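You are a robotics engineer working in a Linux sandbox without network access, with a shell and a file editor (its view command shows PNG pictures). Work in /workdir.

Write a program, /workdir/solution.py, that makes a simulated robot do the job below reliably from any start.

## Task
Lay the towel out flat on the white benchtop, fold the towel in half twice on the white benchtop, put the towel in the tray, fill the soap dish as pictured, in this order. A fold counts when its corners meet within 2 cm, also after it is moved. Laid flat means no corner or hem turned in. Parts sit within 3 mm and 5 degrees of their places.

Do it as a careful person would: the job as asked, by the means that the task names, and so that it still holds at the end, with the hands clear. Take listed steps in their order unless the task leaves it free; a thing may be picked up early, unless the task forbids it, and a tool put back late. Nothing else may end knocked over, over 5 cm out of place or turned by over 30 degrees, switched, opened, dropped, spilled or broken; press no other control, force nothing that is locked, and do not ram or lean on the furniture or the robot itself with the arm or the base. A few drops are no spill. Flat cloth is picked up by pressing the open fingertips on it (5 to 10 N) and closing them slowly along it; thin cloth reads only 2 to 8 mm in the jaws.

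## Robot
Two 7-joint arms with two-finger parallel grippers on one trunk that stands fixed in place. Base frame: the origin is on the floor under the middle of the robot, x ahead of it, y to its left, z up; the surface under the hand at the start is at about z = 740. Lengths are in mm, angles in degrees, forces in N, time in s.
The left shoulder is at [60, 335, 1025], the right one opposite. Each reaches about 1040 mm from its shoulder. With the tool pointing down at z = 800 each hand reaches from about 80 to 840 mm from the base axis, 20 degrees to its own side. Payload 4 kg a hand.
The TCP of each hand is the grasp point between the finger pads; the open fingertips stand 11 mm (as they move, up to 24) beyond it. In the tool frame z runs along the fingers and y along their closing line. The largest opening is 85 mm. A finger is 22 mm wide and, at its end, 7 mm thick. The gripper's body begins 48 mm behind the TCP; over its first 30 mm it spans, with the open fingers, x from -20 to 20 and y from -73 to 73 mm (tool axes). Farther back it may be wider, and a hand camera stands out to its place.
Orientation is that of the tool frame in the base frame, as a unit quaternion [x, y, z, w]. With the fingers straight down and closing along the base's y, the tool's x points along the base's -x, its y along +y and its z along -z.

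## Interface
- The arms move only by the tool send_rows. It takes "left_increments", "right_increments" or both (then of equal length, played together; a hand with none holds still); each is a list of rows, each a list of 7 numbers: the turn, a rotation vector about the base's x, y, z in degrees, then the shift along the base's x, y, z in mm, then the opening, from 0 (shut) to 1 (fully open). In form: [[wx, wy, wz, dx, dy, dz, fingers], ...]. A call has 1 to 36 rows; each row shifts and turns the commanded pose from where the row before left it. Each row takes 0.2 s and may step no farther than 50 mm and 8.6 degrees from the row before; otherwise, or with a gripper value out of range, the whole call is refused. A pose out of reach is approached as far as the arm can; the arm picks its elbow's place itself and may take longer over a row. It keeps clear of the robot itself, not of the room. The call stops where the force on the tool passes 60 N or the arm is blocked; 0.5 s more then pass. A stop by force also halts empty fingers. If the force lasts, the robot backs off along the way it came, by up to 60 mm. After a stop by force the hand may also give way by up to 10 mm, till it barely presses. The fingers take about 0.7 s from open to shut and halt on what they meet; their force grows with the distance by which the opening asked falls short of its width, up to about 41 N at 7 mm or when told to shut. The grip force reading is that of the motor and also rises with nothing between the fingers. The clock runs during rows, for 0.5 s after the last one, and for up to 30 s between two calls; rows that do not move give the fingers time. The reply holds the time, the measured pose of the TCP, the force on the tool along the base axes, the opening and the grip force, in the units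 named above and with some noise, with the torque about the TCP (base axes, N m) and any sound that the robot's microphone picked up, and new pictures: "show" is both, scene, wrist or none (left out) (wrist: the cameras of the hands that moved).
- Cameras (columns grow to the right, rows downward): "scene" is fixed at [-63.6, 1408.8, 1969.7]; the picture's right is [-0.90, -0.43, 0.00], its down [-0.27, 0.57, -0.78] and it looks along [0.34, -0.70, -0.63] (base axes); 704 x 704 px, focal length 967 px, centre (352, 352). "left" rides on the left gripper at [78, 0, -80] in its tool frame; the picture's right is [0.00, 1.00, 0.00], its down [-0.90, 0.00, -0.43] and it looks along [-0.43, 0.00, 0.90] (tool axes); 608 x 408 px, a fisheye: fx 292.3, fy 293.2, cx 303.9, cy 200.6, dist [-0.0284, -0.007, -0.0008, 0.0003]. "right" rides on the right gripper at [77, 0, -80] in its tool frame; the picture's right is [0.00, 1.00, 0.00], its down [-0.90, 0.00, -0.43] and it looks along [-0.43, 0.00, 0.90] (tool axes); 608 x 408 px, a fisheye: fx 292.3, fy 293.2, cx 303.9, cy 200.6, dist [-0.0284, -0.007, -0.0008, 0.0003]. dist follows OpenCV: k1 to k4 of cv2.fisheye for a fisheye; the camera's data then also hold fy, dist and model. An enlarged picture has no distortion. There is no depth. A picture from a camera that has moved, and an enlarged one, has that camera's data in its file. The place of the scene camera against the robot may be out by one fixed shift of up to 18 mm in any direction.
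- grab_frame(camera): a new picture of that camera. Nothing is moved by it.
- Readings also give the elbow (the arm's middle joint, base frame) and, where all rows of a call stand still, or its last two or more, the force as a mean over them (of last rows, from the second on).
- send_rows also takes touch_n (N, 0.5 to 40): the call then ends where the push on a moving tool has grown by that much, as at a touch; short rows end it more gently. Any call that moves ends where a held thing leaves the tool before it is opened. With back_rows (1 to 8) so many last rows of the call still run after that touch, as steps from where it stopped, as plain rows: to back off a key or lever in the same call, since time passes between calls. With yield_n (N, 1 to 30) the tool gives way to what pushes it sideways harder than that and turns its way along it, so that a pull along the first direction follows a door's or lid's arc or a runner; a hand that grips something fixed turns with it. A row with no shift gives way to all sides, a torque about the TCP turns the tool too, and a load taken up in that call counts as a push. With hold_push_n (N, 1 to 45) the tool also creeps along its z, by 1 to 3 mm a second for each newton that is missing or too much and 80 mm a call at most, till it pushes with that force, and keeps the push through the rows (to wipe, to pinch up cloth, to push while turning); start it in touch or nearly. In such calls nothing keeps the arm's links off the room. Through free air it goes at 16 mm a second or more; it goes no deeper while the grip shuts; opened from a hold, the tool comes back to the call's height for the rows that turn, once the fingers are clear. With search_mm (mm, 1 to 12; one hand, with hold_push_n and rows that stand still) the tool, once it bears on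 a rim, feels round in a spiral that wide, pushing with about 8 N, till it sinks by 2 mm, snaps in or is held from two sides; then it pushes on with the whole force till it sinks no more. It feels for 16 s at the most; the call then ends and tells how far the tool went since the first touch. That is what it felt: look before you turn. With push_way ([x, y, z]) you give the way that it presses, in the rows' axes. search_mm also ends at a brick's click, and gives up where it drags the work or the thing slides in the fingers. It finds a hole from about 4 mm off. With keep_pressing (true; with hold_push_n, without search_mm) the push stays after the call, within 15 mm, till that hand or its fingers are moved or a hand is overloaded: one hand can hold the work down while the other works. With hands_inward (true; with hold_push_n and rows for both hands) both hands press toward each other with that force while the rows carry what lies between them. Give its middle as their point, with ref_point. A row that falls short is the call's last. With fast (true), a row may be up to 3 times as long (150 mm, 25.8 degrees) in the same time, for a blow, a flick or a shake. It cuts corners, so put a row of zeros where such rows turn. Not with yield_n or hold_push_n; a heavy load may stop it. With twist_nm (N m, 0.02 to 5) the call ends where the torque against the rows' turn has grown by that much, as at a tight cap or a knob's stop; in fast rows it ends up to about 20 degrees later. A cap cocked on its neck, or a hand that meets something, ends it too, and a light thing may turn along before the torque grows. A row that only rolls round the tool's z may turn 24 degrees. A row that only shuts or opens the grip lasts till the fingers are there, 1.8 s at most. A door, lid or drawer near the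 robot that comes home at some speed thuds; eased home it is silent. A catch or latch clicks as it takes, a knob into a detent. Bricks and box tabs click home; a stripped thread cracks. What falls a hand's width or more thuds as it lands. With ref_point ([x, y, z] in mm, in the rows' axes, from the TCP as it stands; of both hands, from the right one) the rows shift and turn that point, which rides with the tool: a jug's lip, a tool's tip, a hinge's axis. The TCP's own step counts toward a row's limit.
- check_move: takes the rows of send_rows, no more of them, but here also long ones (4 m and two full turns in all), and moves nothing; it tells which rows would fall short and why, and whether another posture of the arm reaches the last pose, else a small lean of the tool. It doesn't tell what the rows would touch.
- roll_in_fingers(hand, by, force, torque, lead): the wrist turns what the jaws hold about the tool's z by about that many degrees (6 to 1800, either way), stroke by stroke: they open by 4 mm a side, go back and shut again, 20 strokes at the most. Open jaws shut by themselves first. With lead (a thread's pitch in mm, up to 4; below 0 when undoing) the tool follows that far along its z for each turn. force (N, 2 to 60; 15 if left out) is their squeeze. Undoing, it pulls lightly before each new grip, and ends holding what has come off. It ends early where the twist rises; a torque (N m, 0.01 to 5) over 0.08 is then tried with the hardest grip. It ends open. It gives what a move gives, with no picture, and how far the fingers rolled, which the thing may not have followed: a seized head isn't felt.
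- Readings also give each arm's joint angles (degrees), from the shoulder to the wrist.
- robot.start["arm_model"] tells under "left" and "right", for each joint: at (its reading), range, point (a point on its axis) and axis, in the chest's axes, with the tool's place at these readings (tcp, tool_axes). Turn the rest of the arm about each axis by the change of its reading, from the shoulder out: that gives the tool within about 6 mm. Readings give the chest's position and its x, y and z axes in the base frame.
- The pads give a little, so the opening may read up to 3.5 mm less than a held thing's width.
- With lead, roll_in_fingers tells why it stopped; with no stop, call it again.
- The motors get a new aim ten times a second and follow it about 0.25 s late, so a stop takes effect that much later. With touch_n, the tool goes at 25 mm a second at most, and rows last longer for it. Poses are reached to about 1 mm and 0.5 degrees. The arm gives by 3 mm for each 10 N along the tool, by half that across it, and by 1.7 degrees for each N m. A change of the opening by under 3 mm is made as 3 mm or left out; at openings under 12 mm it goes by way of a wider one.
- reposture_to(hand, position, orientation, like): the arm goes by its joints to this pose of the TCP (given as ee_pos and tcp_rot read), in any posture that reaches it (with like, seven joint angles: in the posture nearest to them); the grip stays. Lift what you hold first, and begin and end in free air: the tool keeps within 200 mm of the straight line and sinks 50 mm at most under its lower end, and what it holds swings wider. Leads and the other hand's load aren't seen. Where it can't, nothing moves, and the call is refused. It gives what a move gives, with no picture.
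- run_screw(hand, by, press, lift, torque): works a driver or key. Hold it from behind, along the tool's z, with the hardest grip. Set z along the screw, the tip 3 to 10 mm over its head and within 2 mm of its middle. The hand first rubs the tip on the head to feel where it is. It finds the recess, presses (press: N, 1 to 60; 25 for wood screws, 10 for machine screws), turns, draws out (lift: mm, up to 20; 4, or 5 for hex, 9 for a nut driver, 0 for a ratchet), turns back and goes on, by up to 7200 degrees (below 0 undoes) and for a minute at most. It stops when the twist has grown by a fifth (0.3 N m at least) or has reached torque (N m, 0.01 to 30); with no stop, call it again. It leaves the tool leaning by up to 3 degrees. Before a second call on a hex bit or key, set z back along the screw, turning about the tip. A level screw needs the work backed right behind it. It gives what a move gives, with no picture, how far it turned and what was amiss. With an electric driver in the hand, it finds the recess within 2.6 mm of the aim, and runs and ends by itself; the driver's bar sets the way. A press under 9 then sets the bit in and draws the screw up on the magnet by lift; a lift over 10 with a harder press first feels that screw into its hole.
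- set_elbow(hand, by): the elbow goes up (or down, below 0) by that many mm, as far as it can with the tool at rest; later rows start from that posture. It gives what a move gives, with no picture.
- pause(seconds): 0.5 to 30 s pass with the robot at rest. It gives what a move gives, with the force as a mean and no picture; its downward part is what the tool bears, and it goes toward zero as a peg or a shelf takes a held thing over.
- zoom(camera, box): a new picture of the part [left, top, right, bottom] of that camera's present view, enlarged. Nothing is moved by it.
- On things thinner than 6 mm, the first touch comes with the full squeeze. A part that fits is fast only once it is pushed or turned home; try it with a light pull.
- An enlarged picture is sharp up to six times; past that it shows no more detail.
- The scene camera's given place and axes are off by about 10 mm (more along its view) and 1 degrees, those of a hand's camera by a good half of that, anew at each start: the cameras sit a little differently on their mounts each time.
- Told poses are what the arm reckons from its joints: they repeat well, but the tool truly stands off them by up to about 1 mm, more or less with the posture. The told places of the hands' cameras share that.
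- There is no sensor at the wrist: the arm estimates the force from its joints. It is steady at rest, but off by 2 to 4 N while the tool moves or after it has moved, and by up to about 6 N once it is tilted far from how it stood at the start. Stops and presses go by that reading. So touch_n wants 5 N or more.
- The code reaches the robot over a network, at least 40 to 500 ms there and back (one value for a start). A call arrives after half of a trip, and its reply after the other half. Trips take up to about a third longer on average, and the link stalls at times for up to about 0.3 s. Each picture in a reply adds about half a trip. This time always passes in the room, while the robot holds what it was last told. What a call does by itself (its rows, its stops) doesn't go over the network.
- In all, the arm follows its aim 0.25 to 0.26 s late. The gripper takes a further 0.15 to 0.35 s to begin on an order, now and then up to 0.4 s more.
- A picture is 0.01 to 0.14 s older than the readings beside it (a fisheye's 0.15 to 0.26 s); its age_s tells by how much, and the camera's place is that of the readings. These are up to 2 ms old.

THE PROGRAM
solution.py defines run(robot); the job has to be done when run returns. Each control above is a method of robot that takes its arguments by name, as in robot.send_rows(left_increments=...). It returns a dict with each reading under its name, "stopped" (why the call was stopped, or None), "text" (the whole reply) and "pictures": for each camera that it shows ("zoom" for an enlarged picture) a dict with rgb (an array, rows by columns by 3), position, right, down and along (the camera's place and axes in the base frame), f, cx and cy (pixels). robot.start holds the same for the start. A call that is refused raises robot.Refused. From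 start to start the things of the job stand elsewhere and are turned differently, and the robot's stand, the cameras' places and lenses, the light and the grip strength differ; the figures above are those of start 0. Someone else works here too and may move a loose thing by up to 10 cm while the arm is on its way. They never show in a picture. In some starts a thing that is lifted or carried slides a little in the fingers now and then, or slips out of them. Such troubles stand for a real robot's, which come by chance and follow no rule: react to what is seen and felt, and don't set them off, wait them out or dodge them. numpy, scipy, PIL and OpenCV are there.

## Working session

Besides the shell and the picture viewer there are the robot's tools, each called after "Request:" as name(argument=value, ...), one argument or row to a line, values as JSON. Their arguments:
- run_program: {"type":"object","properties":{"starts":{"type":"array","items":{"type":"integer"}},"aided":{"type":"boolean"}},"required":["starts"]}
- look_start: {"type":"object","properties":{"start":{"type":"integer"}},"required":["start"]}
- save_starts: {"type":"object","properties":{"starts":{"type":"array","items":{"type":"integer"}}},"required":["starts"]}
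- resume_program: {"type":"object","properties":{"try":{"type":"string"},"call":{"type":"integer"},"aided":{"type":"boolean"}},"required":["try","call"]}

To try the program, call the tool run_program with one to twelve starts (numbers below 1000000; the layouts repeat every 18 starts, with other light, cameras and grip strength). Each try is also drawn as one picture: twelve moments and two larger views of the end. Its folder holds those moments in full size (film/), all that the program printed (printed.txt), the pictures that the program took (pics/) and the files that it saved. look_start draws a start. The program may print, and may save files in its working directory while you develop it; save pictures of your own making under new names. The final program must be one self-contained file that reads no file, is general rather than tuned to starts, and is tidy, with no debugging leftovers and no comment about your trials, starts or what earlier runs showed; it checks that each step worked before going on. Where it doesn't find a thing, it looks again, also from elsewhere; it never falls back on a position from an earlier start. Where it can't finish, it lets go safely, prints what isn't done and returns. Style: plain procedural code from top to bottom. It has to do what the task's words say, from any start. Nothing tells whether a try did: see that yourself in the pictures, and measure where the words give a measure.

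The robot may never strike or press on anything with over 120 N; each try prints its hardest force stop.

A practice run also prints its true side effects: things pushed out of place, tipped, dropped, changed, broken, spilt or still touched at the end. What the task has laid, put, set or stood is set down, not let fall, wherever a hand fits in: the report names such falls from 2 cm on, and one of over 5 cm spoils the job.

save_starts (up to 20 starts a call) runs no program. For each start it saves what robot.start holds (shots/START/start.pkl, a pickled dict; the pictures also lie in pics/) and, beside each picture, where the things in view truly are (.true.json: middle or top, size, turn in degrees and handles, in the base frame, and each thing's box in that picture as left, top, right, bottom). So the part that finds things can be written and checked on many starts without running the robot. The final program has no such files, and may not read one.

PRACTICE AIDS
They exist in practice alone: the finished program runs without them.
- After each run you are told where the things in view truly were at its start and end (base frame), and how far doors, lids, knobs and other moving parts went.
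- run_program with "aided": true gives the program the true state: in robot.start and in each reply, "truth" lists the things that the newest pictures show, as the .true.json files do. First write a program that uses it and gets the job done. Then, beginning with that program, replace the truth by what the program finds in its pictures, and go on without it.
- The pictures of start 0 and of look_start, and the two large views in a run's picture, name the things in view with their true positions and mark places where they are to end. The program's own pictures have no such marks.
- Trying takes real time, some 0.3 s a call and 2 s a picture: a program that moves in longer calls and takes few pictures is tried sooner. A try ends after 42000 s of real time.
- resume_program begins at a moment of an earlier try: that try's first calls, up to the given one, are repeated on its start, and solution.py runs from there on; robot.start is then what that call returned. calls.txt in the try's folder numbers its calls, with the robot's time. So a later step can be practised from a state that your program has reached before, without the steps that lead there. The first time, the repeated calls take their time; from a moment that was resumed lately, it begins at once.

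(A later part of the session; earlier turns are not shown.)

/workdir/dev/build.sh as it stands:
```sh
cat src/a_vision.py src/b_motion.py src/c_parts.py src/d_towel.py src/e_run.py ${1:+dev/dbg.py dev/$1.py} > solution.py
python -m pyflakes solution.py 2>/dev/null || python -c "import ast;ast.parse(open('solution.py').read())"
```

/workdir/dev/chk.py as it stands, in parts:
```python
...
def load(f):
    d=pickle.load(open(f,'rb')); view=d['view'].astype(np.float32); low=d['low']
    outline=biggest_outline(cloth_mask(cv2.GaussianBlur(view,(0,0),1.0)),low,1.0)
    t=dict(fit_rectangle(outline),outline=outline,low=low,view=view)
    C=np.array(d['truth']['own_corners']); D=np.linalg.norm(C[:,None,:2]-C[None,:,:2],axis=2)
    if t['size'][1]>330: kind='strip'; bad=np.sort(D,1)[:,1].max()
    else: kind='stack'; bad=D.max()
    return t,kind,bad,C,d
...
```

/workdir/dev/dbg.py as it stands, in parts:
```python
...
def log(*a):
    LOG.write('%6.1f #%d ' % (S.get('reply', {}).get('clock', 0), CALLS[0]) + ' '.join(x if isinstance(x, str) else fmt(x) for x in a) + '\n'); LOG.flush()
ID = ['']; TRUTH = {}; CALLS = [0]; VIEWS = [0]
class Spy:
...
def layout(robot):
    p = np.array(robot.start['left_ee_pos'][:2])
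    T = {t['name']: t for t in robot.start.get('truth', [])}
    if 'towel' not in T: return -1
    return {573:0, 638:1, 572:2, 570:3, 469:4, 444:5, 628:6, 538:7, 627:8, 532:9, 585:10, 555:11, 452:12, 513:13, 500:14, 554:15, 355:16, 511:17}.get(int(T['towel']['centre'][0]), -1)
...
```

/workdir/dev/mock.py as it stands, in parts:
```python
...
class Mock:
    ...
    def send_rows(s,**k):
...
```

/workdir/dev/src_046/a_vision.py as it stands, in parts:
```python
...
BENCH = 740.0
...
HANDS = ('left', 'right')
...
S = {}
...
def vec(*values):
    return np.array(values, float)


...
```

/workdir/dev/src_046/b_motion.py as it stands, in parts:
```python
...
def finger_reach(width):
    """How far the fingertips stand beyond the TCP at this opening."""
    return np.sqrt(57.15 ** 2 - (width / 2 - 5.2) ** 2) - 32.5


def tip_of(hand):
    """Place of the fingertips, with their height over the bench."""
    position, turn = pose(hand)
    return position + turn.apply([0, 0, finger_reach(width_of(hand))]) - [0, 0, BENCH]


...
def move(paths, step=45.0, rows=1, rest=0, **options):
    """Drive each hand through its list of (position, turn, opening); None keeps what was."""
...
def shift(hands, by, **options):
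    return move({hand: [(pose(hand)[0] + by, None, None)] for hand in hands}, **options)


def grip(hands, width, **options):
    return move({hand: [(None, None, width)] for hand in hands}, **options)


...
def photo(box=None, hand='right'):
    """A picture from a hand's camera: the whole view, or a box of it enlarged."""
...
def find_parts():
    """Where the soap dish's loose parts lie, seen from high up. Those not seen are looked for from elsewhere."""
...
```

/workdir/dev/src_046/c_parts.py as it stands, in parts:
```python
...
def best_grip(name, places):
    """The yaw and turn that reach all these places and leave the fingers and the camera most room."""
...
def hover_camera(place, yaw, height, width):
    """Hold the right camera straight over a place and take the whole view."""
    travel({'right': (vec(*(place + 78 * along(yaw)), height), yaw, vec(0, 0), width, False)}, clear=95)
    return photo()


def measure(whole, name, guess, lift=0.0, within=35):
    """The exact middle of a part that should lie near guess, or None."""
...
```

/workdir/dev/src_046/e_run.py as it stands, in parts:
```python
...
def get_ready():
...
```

```bash
cd /workdir; for s in 18 19 33; do echo == $s; grep -n -A14 "insert_part (loofah)" runs/046_start$s/log.txt | cut -c1-220 | head -70; done
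```

```text
== 18
281:1409.6 #475 > insert_part (loofah)
282-1413.7 #477 measure (pic,loofah,(525,-357)) -> (525,-358) 
283-1419.7 #480 STOP stopped in row 6 (right hand): the held thing left the tool; the commanded pose is now the measured one
284-1424.4 #481 pick_part (loofah,(699,-226)) -> 240 L(659,414,321) w82.8 F(0,0,2) R(524,-360,3.4) w48.0 F(-1,0,1)
285-1427.6 #483 measure (pic,dish,(699,-226)) -> (699,-226) 
286-1427.6 #484 measure (pic,loofah,(660,-293),80.4,12) -> (662,-297) 
287-1427.6 #484 find_in_hand () -> None L(659,414,321) w82.8 F(0,0,2) R(659,-295,83.6) w47.6 F(-1,0,1)
288-1443.3 #492 sits_in_dish (loofah) -> True 
289-1443.3 #492 > insert_part (soap)
290-1447.7 #494 measure (pic,soap,(602,-406)) -> (603,-409) 
291-1456.5 #497 pick_part (soap,(699,-226)) -> 240 L(659,414,321) w82.8 F(0,0,2) R(603,-408,8.0) w48.0 F(0,0,0)
292-1459.7 #499 measure (pic,dish,(699,-226)) -> (699,-225) 
293-1459.7 #500 measure (pic,soap,(661,-293),79.1,12) -> (661,-294) 
294-1459.7 #500 find_in_hand () -> None L(659,414,321) w82.8 F(0,0,2) R(661,-293,87.1) w48.0 F(-2,-1,1)
295-1467.5 #503 !! insert_part Mishap('the soap did not go into the dish') L(659,414,321) w82.8 F(0,0,2) R(699,-226,48.5) w48.0 F(-1,0,2) (9.9,33.8,38.3,61.5,-25.2,78.7,23.7) (4.3,59.2,-12.2,54.9,11.3,66.8,44.7)
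== 19
143: 653.0 #256 > insert_part (loofah)
144- 655.5 #258 measure (pic,loofah,(474,-478)) -> (474,-480) 
145- 663.3 #261 pick_part (loofah,(550,-418)) -> 180 L(647,267,321) w82.8 F(0,0,1) R(474,-479,4.4) w48.5 F(0,1,0)
146- 663.3 #262 STOP stopped in row 7 (right hand): the held thing left the tool; the commanded pose is now the measured one
147- 666.8 #263 !! insert_part Mishap('the loofah is not in the fingers') L(647,267,321) w82.8 F(0,0,1) R(472,-433,83.9) w45.6 F(0,1,0) (15.6,29.1,16.0,64.9,-7.5,73.7,-0.90) (-0.40,30.8,19.6,108,-14.6,42.9,27.9)
148- 670.9 #267 sits_in_dish (loofah) -> False 
149: 674.1 #269 > insert_part (loofah)
150- 678.8 #271 measure (pic,loofah,(472,-471)) -> (472,-472) 
151- 683.8 #274 STOP stopped in row 6 (right hand): the held thing left the tool; the commanded pose is now the measured one
152- 689.1 #275 pick_part (loofah,(551,-416)) -> 180 L(647,267,321) w82.8 F(0,-1,1) R(471,-472,4.4) w50.7 F(0,0,0)
153- 689.1 #276 STOP stopped in row 6 (right hand): the held thing left the tool; the commanded pose is now the measured one
154- 692.5 #277 !! insert_part Mishap('the loofah is not in the fingers') L(647,266,321) w82.8 F(0,0,1) R(472,-449,84.4) w46.4 F(0,1,0) (15.6,29.2,16.0,64.9,-7.5,73.7,-0.90) (-2.10,31.2,20.2,108,-15.2,43.3,30.6)
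155- 696.5 #281 sits_in_dish (loofah) -> False 
156: 699.9 #283 > insert_part (loofah)
157- 704.6 #285 measure (pic,loofah,(472,-471)) -> (473,-472) 
158- 712.8 #288 !! pick_part Mishap('the loofah is not in the fingers') L(647,267,321) w82.8 F(0,-1,1) R(473,-473,4.5) w43.1 F(-1,0,4) (15.6,29.2,16.0,64.9,-7.5,73.7,-0.90) (-7.7,41.1,16.9,109,-20.4,33.0,38.0)
159- 717.3 #292 sits_in_dish (loofah) -> False 
160: 720.5 #294 > insert_part (loofah)
161- 725.0 #296 measure (pic,loofah,(473,-472)) -> (473,-473) 
162- 732.5 #299 pick_part (loofah,(551,-416)) -> 180 L(647,266,321) w82.8 F(0,-1,2) R(473,-473,4.5) w47.7 F(0,0,3)
163- 734.8 #301 measure (pic,dish,(551,-416)) -> (550,-418) 
164- 734.8 #302 measure (pic,loofah,(473,-416),79.0,12) -> (473,-416) 
165- 734.8 #302 find_in_hand () -> None L(647,266,321) w82.8 F(0,-1,2) R(473,-416,83.5) w47.7 F(-1,0,-1)
166- 745.5 #310 sits_in_dish (loofah) -> True 
167- 745.5 #310 > insert_part (soap)
168- 747.9 #312 measure (pic,soap,(488,-571)) -> (486,-574) 
169- 755.3 #315 pick_part (soap,(550,-418)) -> 180 L(647,267,321) w82.8 F(1,0,1) R(486,-573,7.9) w48.1 F(0,0,0)
170- 758.4 #317 measure (pic,dish,(550,-418)) -> (549,-418) 
171- 758.4 #318 measure (pic,soap,(471,-419),80.0,12) -> (471,-419) 
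172- 758.4 #318 find_in_hand () -> None L(647,266,321) w82.8 F(1,0,1) R(471,-418,87.9) w48.1 F(0,0,0)
173- 770.0 #326 sits_in_dish (soap) -> True 
174- 770.0 #326 > insert_part (lid)
== 33
346:1516.3 #574 > insert_part (loofah)
347-1518.5 #576 measure (pic,loofah,(474,-346)) -> (475,-346) 
348-1525.8 #579 pick_part (loofah,(379,-372)) -> 180 L(330,580,340) w85.3 F(1,1,0) R(473,-346,4.4) w50.3 F(1,0,1)
349-1525.8 #580 STOP stopped in row 6 (right hand): the held thing left the tool; the commanded pose is now the measured one
350-1529.1 #581 !! insert_part Mishap('the loofah is not in the fingers') L(330,580,340) w85.3 F(1,1,0) R(451,-350,83.9) w45.9 F(0,-1,0) (-62.0,8.8,-22.6,89.4,3.4,82.4,39.3) (-29.3,32.9,-37.1,113,28.3,43.7,-24.2)
351-1533.6 #585 sits_in_dish (loofah) -> False 
352:1537.1 #587 > insert_part (loofah)
353-1541.5 #589 measure (pic,loofah,(474,-347)) -> (475,-346) 
354-1546.0 #592 STOP stopped in row 6 (right hand): the held thing left the tool; the commanded pose is now the measured one
355-1550.2 #593 pick_part (loofah,(379,-372)) -> 180 L(330,580,340) w85.3 F(0,1,0) R(476,-347,4.6) w50.0 F(0,-1,0)
356-1550.2 #594 STOP stopped in row 5 (right hand): the held thing left the tool; the commanded pose is now the measured one
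357-1553.3 #595 !! insert_part Mishap('the loofah is not in the fingers') L(330,580,340) w85.3 F(1,1,0) R(458,-350,84.8) w45.9 F(1,1,0) (-62.0,8.8,-22.6,89.4,3.4,82.4,39.3) (-31.1,34.2,-40.5,112,31.7,44.7,-27.5)
358-1558.0 #599 sits_in_dish (loofah) -> False 
359:1561.4 #601 > insert_part (loofah)
360-1565.8 #603 measure (pic,loofah,(473,-349)) -> (475,-348) 
361-1570.3 #606 STOP stopped in row 6 (right hand): the held thing left the tool; the commanded pose is now the measured one
362-1574.6 #607 pick_part (loofah,(379,-371)) -> 180 L(330,580,340) w85.3 F(0,1,0) R(474,-348,4.1) w50.0 F(-1,0,1)
363-1574.6 #608 STOP stopped in row 6 (right hand): the held thing left the tool; the commanded pose is now the measured one
364-1577.8 #609 !! insert_part Mishap('the right hand did not get there: stopped in row 6 (right hand): the held thing left the tool; the commanded pose is now the measured one') L(330,580,340) w85.3 F(0,1,0) R(452,-351,
365-1587.4 #613 put_part_down ((475,-332),90) -> None L(330,580,340) w85.3 F(0,2,0) R(475,-332,98.3) w61.5 F(0,0,0)
366-1589.4 #615 sits_in_dish (loofah) -> False 
367:1592.8 #617 > insert_part (loofah)
368-1597.2 #619 measure (pic,loofah,(475,-333)) -> (476,-332) 
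369-1601.8 #622 STOP stopped in row 6 (right hand): the held thing left the tool; the commanded pose is now the measured one
370-1605.9 #623 pick_part (loofah,(379,-371)) -> 180 L(330,580,340) w85.3 F(1,1,0) R(475,-333,4.1) w49.6 F(1,0,1)
371-1605.9 #624 STOP stopped in row 6 (right hand): the held thing left the tool; the commanded pose is now the measured one
372-1609.3 #625 !! insert_part Mishap('the loofah is not in the fingers') L(330,580,340) w85.3 F(1,2,1) R(447,-339,83.5) w45.6 F(0,0,1) (-61.9,8.8,-22.5,89.4,3.4,82.4,39.3) (-34.4,36.2,-47.9,113,37.3,46.8,-34.9)
373-1613.6 #629 sits_in_dish (loofah) -> False 
374:1617.0 #631 > insert_part (loofah)
375-1621.3 #633 measure (pic,loofah,(475,-333)) -> (476,-332) 
376-1625.8 #636 STOP stopped in row 6 (right hand): the held thing left the tool; the commanded pose is now the measured one
377-1631.0 #637 !! pick_part Mishap('the loofah is not in the fingers') L(330,580,340) w85.3 F(1,1,1) R(475,-333,4.3) w46.2 F(0,-1,1) (-61.9,8.8,-22.5,89.4,3.4,82.4,39.3) (-27.3,47.2,-40.6,112,48.8,39.9,-44.4)
378-1637.0 #641 sits_in_dish (loofah) -> False 
379:1640.5 #643 > insert_part (loofah)
380-1644.9 #645 measure (pic,loofah,(474,-334)) -> (476,-333) 
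381-1653.0 #648 !! pick_part Mishap('the loofah is not in the fingers') L(330,580,340) w85.3 F(0,2,0) R(475,-334,4.7) w45.6 F(0,0,1) (-61.9,8.8,-22.5,89.4,3.4,82.4,39.3) (-28.7,47.9,-42.5,112,50.0,40.8,-44.6)
382-1658.6 #652 sits_in_dish (loofah) -> False 
383-1667.6 #655 END {soap dish:(378,-372,765) drain grid:(379,-372,751) loofah pad:(474,-335,745) round soap:(635,-309,748) dish lid:(573,-348,754)}
```

```bash
cd /workdir; ls runs/046_start19; tail -60 runs/046_start19/calls.txt | cut -c1-250; cat dev/x9.py dev/x9b.py
```

```text
calls.txt
film
film.png
joints.txt
lift2.jpg
log.txt
pics
printed.txt
s00.jpg
s01.jpg
s02.jpg
solution.py
v00.jpg
v00.pkl
v01.jpg
v01.pkl
v02.jpg
v02.pkl
v03.jpg
v03.pkl
v04.jpg
v04.pkl
v05.jpg
v05.pkl
v06.jpg
v06.pkl
v07.jpg
v07.pkl
v08.jpg
v08.pkl
v09.jpg
v09.pkl
v10.jpg
v10.pkl
v11.jpg
v11.pkl
v12.jpg
v12.pkl
v13.jpg
v13.pkl
v14.jpg
v14.pkl
v15.jpg
v15.pkl
v16.jpg
v16.pkl
v17.jpg
v17.pkl
v18.jpg
v18.pkl
v19.jpg
v19.pkl
v20.jpg
v20.pkl
v21.jpg
v21.pkl
350 725.3 s grab_frame
351 725.5 s zoom
352 727.0 s send_rows
353 729.9 s send_rows
354 732.5 s send_rows
355 734.8 s send_rows
356 735.0 s grab_frame
357 735.3 s zoom
358 735.6 s grab_frame
359 735.8 s zoom
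360 737.6 s send_rows
361 738.5 s send_rows
362 740.1 s send_rows
363 741.0 s send_rows
364 742.9 s send_rows
365 744.0 s send_rows
366 745.5 s send_rows
367 745.6 s grab_frame
368 745.9 s zoom
369 747.9 s send_rows
370 748.2 s grab_frame
371 748.4 s zoom
372 750.0 s send_rows
373 752.7 s send_rows
374 755.3 s send_rows
375 758.4 s send_rows
376 758.5 s grab_frame
377 758.8 s zoom
378 759.2 s grab_frame
379 759.4 s zoom
380 761.4 s send_rows
381 762.3 s send_rows
382 764.4 s send_rows
383 765.2 s send_rows
384 767.5 s send_rows
385 768.6 s send_rows
386 770.0 s send_rows
387 770.2 s grab_frame
388 770.5 s zoom
389 772.6 s send_rows
390 772.8 s grab_frame
391 773.0 s zoom
392 774.6 s send_rows
393 777.1 s send_rows
394 780.0 s send_rows
395 783.0 s send_rows
396 783.2 s grab_frame
397 783.4 s zoom
398 783.7 s grab_frame
399 784.0 s zoom
400 785.8 s send_rows
401 786.6 s send_rows
402 788.9 s send_rows
403 790.6 s send_rows
404 793.7 s send_rows
405 794.7 s send_rows
406 796.8 s send_rows
407 796.9 s grab_frame
408 797.2 s zoom
409 800.5 s send_rows
STATES = {
 7: dict(edge=374, R=-462, L=256, mount=(5.7,-3.1,-5.0,0.30,0.49,0.61), white=(0.06,0.10), tray=((703,390),9.3), parts={'soap':(587,-416),'grid':(683,-415),'loofah':(539,-339),'dish':(434,-329),'lid':(808,-343)}),
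 15: dict(edge=326, R=-414, L=296, mount=(-6.5,1.73,11.8,-0.12,0.16,0.13), white=(-0.01,0.05), tray=((520,444),16.6), parts={'soap':(628,-370),'grid':(412,-292),'loofah':(475,-346),'dish':(380,-370),'lid':(574,-288)}),
}
def restore(robot, k):
    d = STATES[k]; ID[0] = 's%d' % k
    S.update(robot=Spy(robot), reply=robot.start, asked={h: min(85., float(robot.start[h + '_width'])) for h in HANDS}, fitted=[], held=None, drawn=-1)
    S.update({'edge': d['edge'], 'right end': d['R'], 'left end': d['L'], 'mount': {'right': vec(*d['mount']), 'left': np.zeros(6)}, 'white': {'right': vec(*d['white']), 'left': np.zeros(2)}, 'tray': (vec(*d['tray'][0]), d['tray'][1]), 'towel at': 'bench', 'let go': vec(0, 0)})
    S['parts'] = {n: vec(*p) for n, p in d['parts'].items()}; S['dish home'] = S['parts']['dish']
def tell(tag):
    S['robot'].zoom(camera='scene', box=[200, 200, 500, 500]); log('SNAP 0', tag, TRUTH['towel']['own_corners'], hands())
STATES[13] = dict(edge=326, R=-562, L=91, mount=(5.4,1.04,1.78,0.33,-0.11,0.45), white=(-0.01,0.04), tray=((543,259),-30.7), parts={'soap':(577,-503),'grid':(433,-280),'loofah':(660,-409),'dish':(442,-520),'lid':(571,-374)})
spy('sits_in_dish'); spy('check_part', False, True)
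def run(robot):
    restore(robot, 13); S['asked']['right'] = 71.0
    shift(['right'], vec(0, 0, 100)); see_towel(); find_parts()
    move_part('loofah', free_place('loofah', -400, S['parts']['loofah']))
    find_parts()
    for name in FILLING: fit_part(name)
    log('END', {n: t.get('centre', t.get('middle', t.get('top'))) for n, t in TRUTH.items() if n in NM.values()})
STATES[13] = dict(edge=326, R=-562, L=91, mount=(5.4,1.04,1.78,0.33,-0.11,0.45), white=(-0.01,0.04), tray=((543,259),-30.7), parts={'soap':(577,-503),'grid':(433,-280),'loofah':(660,-409),'dish':(442,-520),'lid':(571,-374)})
spy('sits_in_dish'); spy('check_part', False, True)
def run(robot):
    restore(robot, 13); S['asked']['right'] = 71.0
    shift(['right'], vec(0, 0, 100)); see_towel(); find_parts()
    move_part('loofah', free_place('loofah', -400, S['parts']['loofah']))
    find_parts()
    for name in FILLING: fit_part(name)
    log('END', {n: t.get('centre', t.get('middle', t.get('top'))) for n, t in TRUTH.items() if n in NM.values()})
```

```bash
cd /workdir; ls runs | sed 's/_start.*//' | sort | uniq -c | tail -12; cat dev/x8.py | tail -20; cat dev/x8b.py; for d in runs/044* runs/045*; do echo == $d; cut -c1-200 $d/log.txt | head -60; done
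```

```text
      1 035
      1 036
     12 037
      1 038
      1 039
      1 040
      1 041
      1 042
     12 043
      1 044
      1 045
     12 046
    S['parts'] = {n: vec(*p) for n, p in d['parts'].items()}; S['dish home'] = S['parts']['dish']
def tell(tag):
    S['robot'].zoom(camera='scene', box=[200, 200, 500, 500]); log('SNAP 0', tag, TRUTH['towel']['own_corners'], hands())
STATES[13] = dict(edge=326, R=-562, L=91, mount=(5.4,1.04,1.78,0.33,-0.11,0.45), white=(-0.01,0.04), tray=((543,259),-30.7), parts={'soap':(577,-503),'grid':(433,-280),'loofah':(660,-409),'dish':(442,-520),'lid':(571,-374)})
def say(tag):
    r = S['reply']; log(tag, 'w', r['right_width'], 'g', r['right_grip_force'], 'tip', tip_of('right'), 'F', r['right_ft_force'], r['stopped'])
def pic(tag):
    p = photo(); cv2.imwrite('p_%s.jpg' % tag, p['rgb'][..., ::-1]); log('   true', TRUTH['loofah pad']['centre'], TRUTH['loofah pad'].get('size'))
def run(robot):
    restore(robot, 13); S['asked']['right'] = 71.0
    say('start'); here = pose('right')[0]
    for width in (50, 50, 46, 42):
        move({'right': [(here, None, 71)]}, rest=2)
        S['reply'] = S['robot'].send_rows(right_increments=[[0] * 6 + [(71 + (width - 71) * k / 3) / 85] for k in (1, 2, 3, 3, 3, 3)]); S['asked']['right'] = width
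        say('grip %d' % width); pic('a%d' % width)
        grip(['right'], width, rows=3); say('again')
        shift(['right'], vec(0, 0, 15), step=15); say('lifted')
        shift(['right'], vec(-60, 0, 0), step=25); say('moved'); pic('b%d' % width)
        shift(['right'], vec(60, 0, 0), step=25); say('back')
        move({'right': [(here, None, None)]}, 5); say('down')
STATES[13] = dict(edge=326, R=-562, L=91, mount=(5.4,1.04,1.78,0.33,-0.11,0.45), white=(-0.01,0.04), tray=((543,259),-30.7), parts={'soap':(577,-503),'grid':(433,-280),'loofah':(660,-409),'dish':(442,-520),'lid':(571,-374)})
def say(tag):
    r = S['reply']; log(tag, 'w', r['right_width'], 'g', r['right_grip_force'], 'tip', tip_of('right'), 'F', r['right_ft_force'], r['stopped'])
def pic(tag):
    p = photo(); cv2.imwrite('p_%s.jpg' % tag, p['rgb'][..., ::-1]); log('   true', TRUTH['loofah pad']['centre'], TRUTH['loofah pad'].get('size'))
def run(robot):
    restore(robot, 13); S['asked']['right'] = 71.0
    say('start'); here = pose('right')[0]
    for width in (50, 50, 46, 42):
        move({'right': [(here, None, 71)]}, rest=2)
        S['reply'] = S['robot'].send_rows(right_increments=[[0] * 6 + [(71 + (width - 71) * k / 3) / 85] for k in (1, 2, 3, 3, 3, 3)]); S['asked']['right'] = width
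        say('grip %d' % width); pic('a%d' % width)
        grip(['right'], width, rows=3); say('again')
        shift(['right'], vec(0, 0, 15), step=15); say('lifted')
        shift(['right'], vec(-60, 0, 0), step=25); say('moved'); pic('b%d' % width)
        shift(['right'], vec(60, 0, 0), step=25); say('back')
        move({'right': [(here, None, None)]}, 5); say('down')
== runs/044_start13
  64.0 #0 start w 70.4 g 0.00 tip (659,-410,8.6) F (0.70,-0.30,0.40) None
  67.5 #2 grip 50 w 51.3 g 2.20 tip (659,-409,5.1) F (1.00,-0.40,1.30) None
  67.5 #2    true (658,-409,745) (55.0,55.0,10.0)
  68.8 #3 again w 51.3 g 2.10 tip (659,-409,5.1) F (1.30,-0.50,1.50) None
  69.5 #4 lifted w 51.3 g 2.30 tip (659,-409,18.8) F (-0.50,-1.60,-0.70) None
  70.7 #5 moved w 51.3 g 2.00 tip (599,-409,19.3) F (-0.10,-1.70,0.20) None
  70.7 #5    true (598,-409,760) (55.0,55.0,10.0)
  72.1 #6 back w 51.3 g 2.10 tip (659,-410,18.2) F (0.30,0.30,-0.70) None
  73.2 #7 down w 51.3 g 1.90 tip (659,-410,4.9) F (1.30,0.30,0.50) None
  74.4 #9 STOP stopped in row 6 (right hand): the held thing left the tool; the commanded pose is now the measured one
  76.8 #9 grip 50 w 53.0 g 0.70 tip (660,-410,3.5) F (0.20,-1.70,1.10) stopped in row 6 (right hand): the held thing left the tool; the commanded pose is now the measured one
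  76.8 #9    true (659,-410,745) (55.0,55.0,10.0)
  78.9 #10 again w 50.7 g 3.5 tip (660,-409,2.92) F (0.70,-1.10,1.70) None
  79.7 #11 lifted w 50.3 g 2.60 tip (659,-410,18.1) F (-1.70,0.00,-1.50) None
  80.8 #12 moved w 50.3 g 2.30 tip (600,-409,17.9) F (-0.70,-0.80,-1.00) None
  80.8 #12    true (599,-410,760) (55.0,55.0,10.0)
  82.0 #13 back w 50.3 g 2.10 tip (659,-409,17.6) F (-1.30,-2.20,-0.50) None
  83.2 #14 down w 50.3 g 2.50 tip (660,-410,3.8) F (1.10,-0.80,0.00) None
  87.0 #16 grip 46 w 49.0 g 6.7 tip (659,-409,4.6) F (2.20,-1.40,1.80) None
  87.0 #16    true (659,-411,745) (55.0,55.0,10.0)
  88.2 #17 again w 47.9 g 6.3 tip (659,-409,4.5) F (1.40,-1.50,2.60) None
  89.0 #18 lifted w 47.9 g 5.8 tip (658,-409,17.6) F (0.80,-0.60,-0.20) None
  90.1 #19 moved w 47.9 g 5.7 tip (599,-409,18.4) F (-0.70,-0.80,-0.70) None
  90.1 #19    true (598,-411,759) (55.0,55.0,10.0)
  91.5 #20 back w 47.9 g 5.4 tip (659,-410,18.4) F (-2.80,-1.50,0.10) None
  92.9 #21 down w 47.9 g 5.9 tip (660,-410,4.3) F (0.10,-0.80,2.10) None
  97.3 #23 grip 42 w 45.9 g 11.6 tip (659,-410,3.2) F (-1.20,-0.60,4.3) None
  97.3 #23    true (659,-411,745) (55.0,55.0,10.0)
  98.6 #24 again w 45.9 g 11.1 tip (660,-410,3.2) F (-0.40,-0.90,3.7) None
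  99.3 #25 lifted w 45.9 g 10.7 tip (659,-410,16.5) F (-1.10,-0.40,-1.50) None
 100.6 #26 moved w 45.9 g 10.8 tip (599,-410,17.0) F (-0.10,-1.40,0.20) None
 100.6 #26    true (598,-411,759) (55.0,55.0,10.0)
 101.9 #27 back w 45.9 g 11.0 tip (659,-410,16.3) F (-0.40,-0.60,-2.30) None
 103.0 #28 down w 45.9 g 11.0 tip (660,-410,3.3) F (-1.10,0.40,0.20) None
== runs/045_start13
  68.1 #3 VIEW 0 size (191,269) gap 0.70 true ((615,-44.0,743),(506,-147,743),(466,-180,783),(536,63.0,744)) 0.30 hem 79.5 ()
  70.5 #5 > move_part (loofah,(483,-424))
  75.5 #7 measure (pic,loofah,(660,-409)) -> (659,-409) 
  82.2 #10 check_part  -> None L(330,580,340) w85.3 F(0,1,0) R(659,-409,4.8) w47.9 F(-1,0,1)
  82.2 #10 pick_part (loofah,(483,-424)) -> 105 L(330,580,340) w85.3 F(0,1,0) R(659,-409,4.8) w47.9 F(-1,0,1)
  85.0 #11 check_part  -> None L(330,580,340) w85.3 F(0,0,0) R(484,-424,44.6) w47.9 F(0,0,-1)
  90.5 #14 put_part_down ((483,-424),41) -> None L(330,580,340) w85.3 F(0,0,0) R(483,-424,101) w62.6 F(-1,0,-2)
  93.5 #16 > insert_part (grid)
  98.1 #18 measure (pic,grid,(432,-279)) -> (433,-280) 
 105.1 #21 check_part  -> None L(330,580,340) w85.3 F(0,1,1) R(433,-280,6.0) w58.5 F(0,-1,0)
 105.1 #21 pick_part (grid,(441,-520)) -> 180 L(330,580,340) w85.3 F(0,1,1) R(433,-280,6.0) w58.5 F(0,-1,0)
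 108.7 #22 check_part  -> None L(330,580,340) w85.3 F(0,0,1) R(362,-520,85.1) w58.5 F(0,-1,-1)
 108.7 #23 measure (pic,dish,(441,-520)) -> (443,-521) 
 108.7 #24 measure (pic,grid,(363,-521),79.1,12) -> (362,-519) 
 108.7 #24 find_in_hand () -> None L(330,580,340) w85.3 F(0,0,1) R(362,-520,85.1) w58.5 F(0,-1,-1)
 118.8 #32 sits_in_dish (grid) -> True 
 118.8 #32 > insert_part (loofah)
 120.8 #34 measure (pic,loofah,(482,-424)) -> (484,-424) 
 127.9 #37 check_part  -> None L(330,580,340) w85.3 F(0,2,2) R(484,-424,5.2) w47.6 F(-2,0,3)
 127.9 #37 pick_part (loofah,(443,-521)) -> 180 L(330,580,340) w85.3 F(0,2,2) R(484,-424,5.2) w47.6 F(-2,0,3)
 130.9 #38 check_part  -> None L(330,580,340) w85.3 F(0,1,1) R(364,-520,83.8) w47.9 F(0,0,-1)
 130.9 #39 measure (pic,dish,(443,-521)) -> (443,-521) 
 130.9 #40 measure (pic,loofah,(364,-520),78.6,12) -> (363,-519) 
 130.9 #40 find_in_hand () -> None L(330,580,340) w85.3 F(0,1,1) R(364,-520,83.8) w47.9 F(0,0,-1)
 140.6 #48 sits_in_dish (loofah) -> True 
 140.6 #48 > insert_part (soap)
 142.5 #50 measure (pic,soap,(576,-503)) -> (577,-505) 
 148.9 #53 check_part  -> None L(330,580,340) w85.3 F(1,0,1) R(577,-506,6.7) w47.3 F(0,-3,-2)
 148.9 #53 pick_part (soap,(443,-521)) -> 180 L(330,580,340) w85.3 F(1,0,1) R(577,-506,6.7) w47.3 F(0,-3,-2)
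 152.2 #54 check_part  -> None L(330,580,340) w85.3 F(0,-1,1) R(365,-520,86.9) w47.3 F(1,-1,-1)
 152.2 #55 measure (pic,dish,(443,-521)) -> (442,-521) 
 152.2 #56 measure (pic,soap,(365,-520),80.2,12) -> (364,-520) 
 152.2 #56 find_in_hand () -> None L(330,580,340) w85.3 F(0,-1,1) R(365,-520,86.9) w47.3 F(1,-1,-1)
 161.9 #64 sits_in_dish (soap) -> True 
 161.9 #64 > insert_part (lid)
 164.3 #66 measure (pic,lid,(569,-374)) -> (571,-374) 
 170.4 #69 check_part  -> None L(330,580,340) w85.3 F(1,2,0) R(570,-374,15.6) w19.7 F(0,0,-2)
 170.4 #69 pick_part (lid,(442,-521)) -> 180 L(330,580,340) w85.3 F(1,2,0) R(570,-374,15.6) w19.7 F(0,0,-2)
 174.1 #70 check_part  -> None L(330,580,340) w85.3 F(0,0,0) R(364,-520,96.2) w19.7 F(0,0,-1)
 174.1 #71 measure (pic,dish,(442,-521)) -> (443,-521) 
 174.1 #72 measure (pic,lid,(364,-520),80.6,12) -> (363,-520) 
 174.1 #72 find_in_hand () -> None L(330,580,340) w85.3 F(0,0,0) R(364,-520,96.2) w19.7 F(0,0,-1)
 185.8 #80 sits_in_dish (lid) -> True 
 185.8 #80 END {soap dish:(442,-521,765) drain grid:(442,-521,751) loofah pad:(444,-521,762) round soap:(444,-520,775) dish lid:(443,-521,799)}
```

```bash
cd /workdir; for r in 037 043 046; do for d in runs/${r}_*; do echo -n "$d: "; grep -E "pick_part \(loofah|loofah is not|STOP|sits_in_dish \(loofah" $d/log.txt | grep -B1 -A2 loofah | sed -E 's/.*pick_part \(loofah.* R\([-0-9]+,[-0-9]+,([-0-9.]+)\) w([0-9.]+).*/P z\1 w\2/; s/.*STOP stopped in row ([0-9]+).*/STOP\1/; s/.*not in the fingers.* w([0-9.]+) F.*/LOST w\1/; s/.*sits_in_dish \(loofah\) -> /=/' | tr '\n' ' ' | cut -c1-260; echo; done; done; python - <<'E'
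import json,glob
for f in glob.glob('/workdir/shots/0/pics/*scene*.true.json'):
    for t in json.load(open(f)) if isinstance(json.load(open(f)),list) else json.load(open(f)).get('things',[]): print(t)
E
```

```text
runs/037_start0: P z4.0 w50.4 P z3.0 w50.8 =True  

runs/037_start1: P z3.8 w50.4 =True  

runs/037_start12: STOP6 LOST w51.4 P z3.1 w50.8 

runs/037_start16: P z3.4 w51.2 P z3.8 w50.8 =True  

runs/037_start2: P z1.69 w51.6 

runs/037_start3: STOP4 P z3.9 w51.3 =True  

runs/037_start4: P z3.1 w50.8 

runs/037_start5: 
runs/037_start6: STOP5 P z3.0 w51.3 P z4.3 w51.3 =True  STOP12 STOP7 

runs/037_start7:  112.3 #50 pick_part (loofah,(539,-342)) -> (180,(0.66,-0.85,-24.9)) L(330,580,340) w85.3 F(1,0,0) R(432,-88.6,4.0) w51.3 F(4,2,0) 

runs/037_start8: P z0.74 w50.8 P z4.0 w51.1 STOP7 LOST w50.0 =False  P z3.8 w50.8 =True  

runs/037_start9: STOP6 LOST w53.6 STOP6 LOST w51.2 STOP6 LOST w51.2 STOP6 LOST w51.2 P z0.84 w50.8 STOP6 LOST w51.2 =False  P z3.3 w50.0 =True  

runs/043_start10: P z4.2 w50.5 STOP9 LOST w50.5 P z4.5 w51.3 =True  

runs/043_start11: P z3.0 w50.8 STOP4 

runs/043_start12: STOP6 LOST w51.4 P z2.70 w51.1 STOP14 LOST w52.8 P z4.9 w51.1 P z3.2 w51.1 =True  

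runs/043_start13: STOP6 LOST w53.7 STOP6 LOST w53.7 STOP6 LOST w53.7 STOP6 LOST w53.0 STOP6 LOST w58.1 STOP6 LOST w52.7 STOP6 LOST w51.7 P z4.6 w49.6 STOP6 LOST w53.0 =False  STOP6 LOST w52.7 =False  STOP6 LOST w53.0 =False  STOP6 LOST w53.7 =False  STOP6 LOST w53.0 =False  STO

runs/043_start14: P z3.7 w51.3 =True  

runs/043_start15: P z3.2 w50.8 =True  

runs/043_start16: P z4.1 w51.2 P z2.92 w51.2 STOP1 =True  

runs/043_start17: P z4.4 w51.2 

runs/043_start2: P z3.5 w51.2 P z3.9 w51.6 STOP1 =True  

runs/043_start4: P z4.5 w50.4 STOP3 STOP6 LOST w51.2 =False  STOP6 LOST w50.8 =False  P z3.6 w50.8 =True  

runs/043_start5: STOP6 LOST w51.6 =False  P z3.8 w50.5 =True  

runs/043_start7:  125.0 #59 pick_part (loofah,(683,-358)) -> (225,(-0.13,0.46,-24.0)) L(330,580,340) w85.3 F(2,0,0) R(432,-90.2,3.1) w51.3 F(1,2,0) STOP4 P z3.6 w51.3 =True  

runs/046_start18: STOP7 P z5.5 w48.0 STOP5 STOP6 P z3.4 w48.0 =True  

runs/046_start19: P z4.4 w48.5 STOP7 LOST w45.6 =False  STOP6 P z4.4 w50.7 STOP6 LOST w46.4 =False  LOST w43.1 =False  P z4.5 w47.7 =True  

runs/046_start20: P z4.9 w48.0 STOP5 STOP6 P z4.8 w48.8 =True  

runs/046_start21: P z5.4 w47.3 =True  

runs/046_start22: P z4.7 w48.4 P z5.8 w48.4 =True  

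runs/046_start23: P z4.8 w48.4 =True  

runs/046_start24: P z4.6 w48.2 P z3.6 w48.2 =True  

runs/046_start26: P z1.95 w48.1 STOP10 STOP13 STOP6 P z4.0 w48.1 =True  

runs/046_start27: P z3.9 w48.0 STOP6 P z4.1 w48.4 =True  

runs/046_start29: P z4.2 w49.8 STOP6 P z4.5 w47.9 =True  

runs/046_start33: STOP17 P z4.4 w50.3 STOP6 LOST w45.9 =False  STOP6 P z4.6 w50.0 STOP5 LOST w45.9 =False  STOP6 P z4.1 w50.0 STOP6 =False  STOP6 P z4.1 w49.6 STOP6 LOST w45.6 =False  STOP6 LOST w46.2 =False  LOST w45.6 =False  

runs/046_start35: P z4.0 w49.2 STOP3 P z4.2 w48.8 =True  

{'name': 'towel', 'centre': [573.0, 41.0, 762.0], 'corners': [[672.0, 36.0, 743.0], [598.0, 165.0, 743.0], [469.0, 40.0, 745.0], [546.0, -77.0, 756.0]], 'top_z': 807.0, 'own_corners': [[672.0, 36.0, 743.0], [551.0, -56.0, 743.0], [566.0, -57.0, 761.0], [598.0, 165.0, 743.0]], 'lies_open': 0.28, 'box': [297, 306, 404, 378]}
{'name': 'white benchtop', 'top': [750.0, 60.0, 740.0], 'size': [1040.0, 740.0], 'yaw': -90.0}
{'name': 'wash tray', 'top': [683.0, 357.0, 746.0], 'size': [213.0, 263.0], 'yaw': -68.0}
{'name': 'soap dish', 'centre': [700.0, -226.0, 765.0], 'size': [70.0, 70.0, 50.0], 'yaw': -168.0, 'tilt': 0, 'foot_top_z': [740.0, 790.0], 'box': [338, 233, 369, 268]}
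{'name': 'drain grid', 'centre': [556.0, -166.0, 746.0], 'size': [58.0, 58.0, 12.0], 'yaw': -150.0, 'tilt': 0, 'foot_top_z': [740.0, 752.0], 'box': [388, 279, 415, 299]}
{'name': 'loofah pad', 'centre': [593.0, -311.0, 745.0], 'size': [55.0, 55.0, 10.0], 'yaw': -32.0, 'tilt': 0, 'foot_top_z': [740.0, 750.0], 'box': [400, 243, 424, 260]}
{'name': 'round soap', 'centre': [602.0, -409.0, 748.0], 'size': [48.0, 48.0, 16.0], 'yaw': -165.0, 'tilt': 0, 'foot_top_z': [740.0, 756.0], 'box': [419, 221, 435, 237]}
{'name': 'dish lid', 'centre': [429.0, -406.0, 754.0], 'size': [70.0, 70.0, 29.0], 'yaw': 177.0, 'tilt': 0, 'foot_top_z': [740.0, 769.0], 'box': [479, 239, 510, 258]}
{'name': 'turmeric carton', 'centre': [500.0, -615.0, 749.0], 'size': [54.0, 36.0, 18.0], 'yaw': -82.0, 'tilt': 0, 'foot_top_z': [740.0, 758.0], 'box': [486, 189, 505, 208]}
```

```bash
cd /workdir; ls runs/044_start13; python - <<'E'
import cv2,numpy as np
ims=[cv2.imread('runs/044_start13/p_%s.jpg'%t) for t in ('a50','b50','a46','a42')]
cv2.imwrite('view/m.png',np.vstack([np.hstack([cv2.resize(i[130:380,150:460],None,fx=2,fy=2,interpolation=cv2.INTER_CUBIC) for i in ims[k:k+2]]) for k in (0,2)]))
E
ls runs/046_start33/pics | tail -50 | tr '\n' ' '
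```

```text
calls.txt
film
film.png
joints.txt
log.txt
p_a42.jpg
p_a46.jpg
p_a50.jpg
p_b42.jpg
p_b46.jpg
p_b50.jpg
pics
printed.txt
solution.py
748_zoom.json 748_zoom.png 750_right.json 750_right.png 751_zoom.json 751_zoom.png 764_right.json 764_right.png 765_zoom.json 765_zoom.png 767_right.json 767_right.png 768_zoom.json 768_zoom.png 770_right.json 770_right.png 771_zoom.json 771_zoom.png 781_right.json 781_right.png 782_zoom.json 782_zoom.png 784_right.json 784_right.png 785_zoom.json 785_zoom.png 787_right.json 787_right.png 788_zoom.json 788_zoom.png 796_right.json 796_right.png 797_zoom.json 797_zoom.png 799_right.json 799_right.png 800_zoom.json 800_zoom.png 802_right.json 802_right.png 803_zoom.json 803_zoom.png 810_right.json 810_right.png 811_zoom.json 811_zoom.png 813_right.json 813_right.png 814_zoom.json 814_zoom.png 
```

View /workdir/view/m.png

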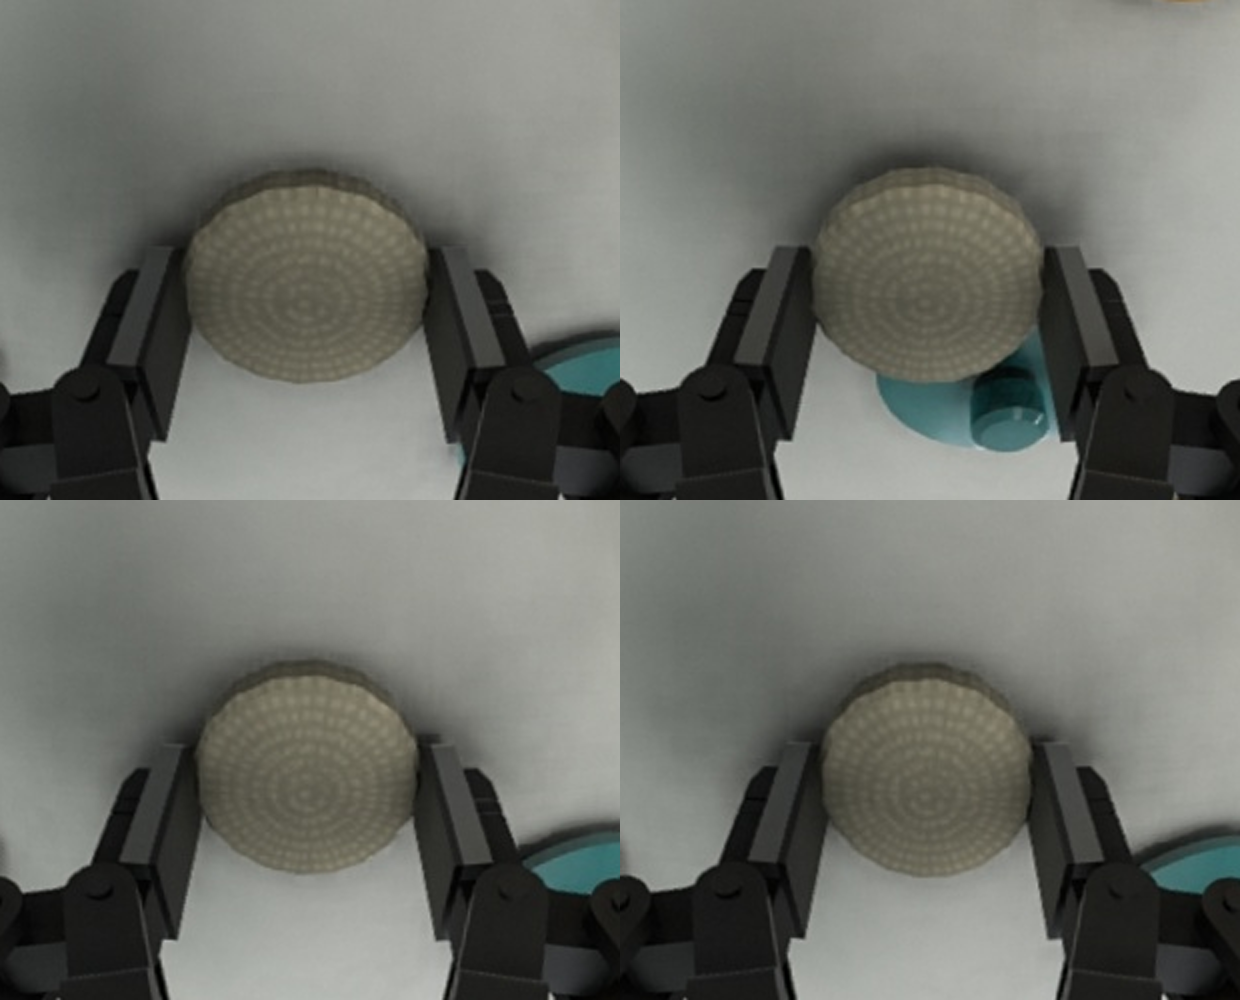

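```bash
cd /workdir; cat > dev/y1.py <<'E'
def say(tag):
    r = S['reply']; log('  ', tag, 'w', r['right_width'], 'g', r['right_grip_force'], 'tip', tip_of('right'), 'F', r['right_ft_force'], 'STOPPED' if r['stopped'] else '')
def pic(tag):
    p = photo(); cv2.imwrite('p_%s.jpg' % tag, p['rgb'][..., ::-1]); T = TRUTH['loofah pad']; log('     true', T['centre'], T.get('tilt'), T.get('yaw'))
def rows(ws, **k):
    S['reply'] = S['robot'].send_rows(right_increments=[[0] * 6 + [w / 85] for w in ws], **k); S['asked']['right'] = ws[-1]
def run(robot):
    ID[0] = 's%d' % layout(robot); robot = Spy(robot)
    S.update({'robot': robot, 'reply': robot.start, 'asked': {hand: 85.0 for hand in HANDS},
              'mount': {hand: np.zeros(6) for hand in HANDS}, 'white': {hand: np.zeros(2) for hand in HANDS},
              'edge': 1000.0, 'parts': {}, 'fitted': [], 'held': None, 'towel at': 'bench', 'drawn': -1, 'let go': vec(0, 0)})
    get_ready()
    trials = [(4.5, [60.7, 53.3, 46, 46, 46, 46]), (4.5, [46, 46, 46]), (4.5, [42, 42, 42]), (2.5, [60.7, 53.3, 46, 46, 46, 46]), (2.5, [46, 46, 46]), (2.5, [42, 42, 42])] * 2
    for n, (hold, ws) in enumerate(trials):
        try:
            yaw, turn = best_grip('loofah', [S['parts']['loofah']] * 2)
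            place = measure(hover_camera(S['parts']['loofah'], yaw, 110, 68), 'loofah', S['parts']['loofah'])
            if place is None: find_parts(); continue
            S['parts']['loofah'] = place
            position = vec(*place, BENCH + hold) - turn.apply([0, 0, finger_reach(ws[-1] + 5)])
            move({'right': [(position + [0, 0, 95], turn, 68), (position + [0, 0, 20], turn, 68)]})
            move({'right': [(position, turn, 68)]}, step=5, touch_n=10)
            log('TRIAL', n, hold, ws); say('down')
            rows(ws); say('grip')
            if S['reply']['stopped']: pic('%d_stop' % n); rows(ws[-1:] * 4, touch_n=30); say('regrip')
            pic('%d_a' % n)
            shift(['right'], vec(0, 0, 80), step=25, touch_n=30); say('lifted')
            shift(['right'], vec(-60, 0, 0), step=25, touch_n=30); pic('%d_b' % n)
            move({'right': [(position + [0, 0, 80], None, None), (position + [0, 0, 3], None, None)]}, 25, touch_n=30); say('back')
            grip(['right'], 68, rows=2, rest=1); shift(['right'], vec(0, 0, 90))
        except Mishap as e: log(repr(e))
E
sh dev/build.sh y1
```

```text
(no output)
```

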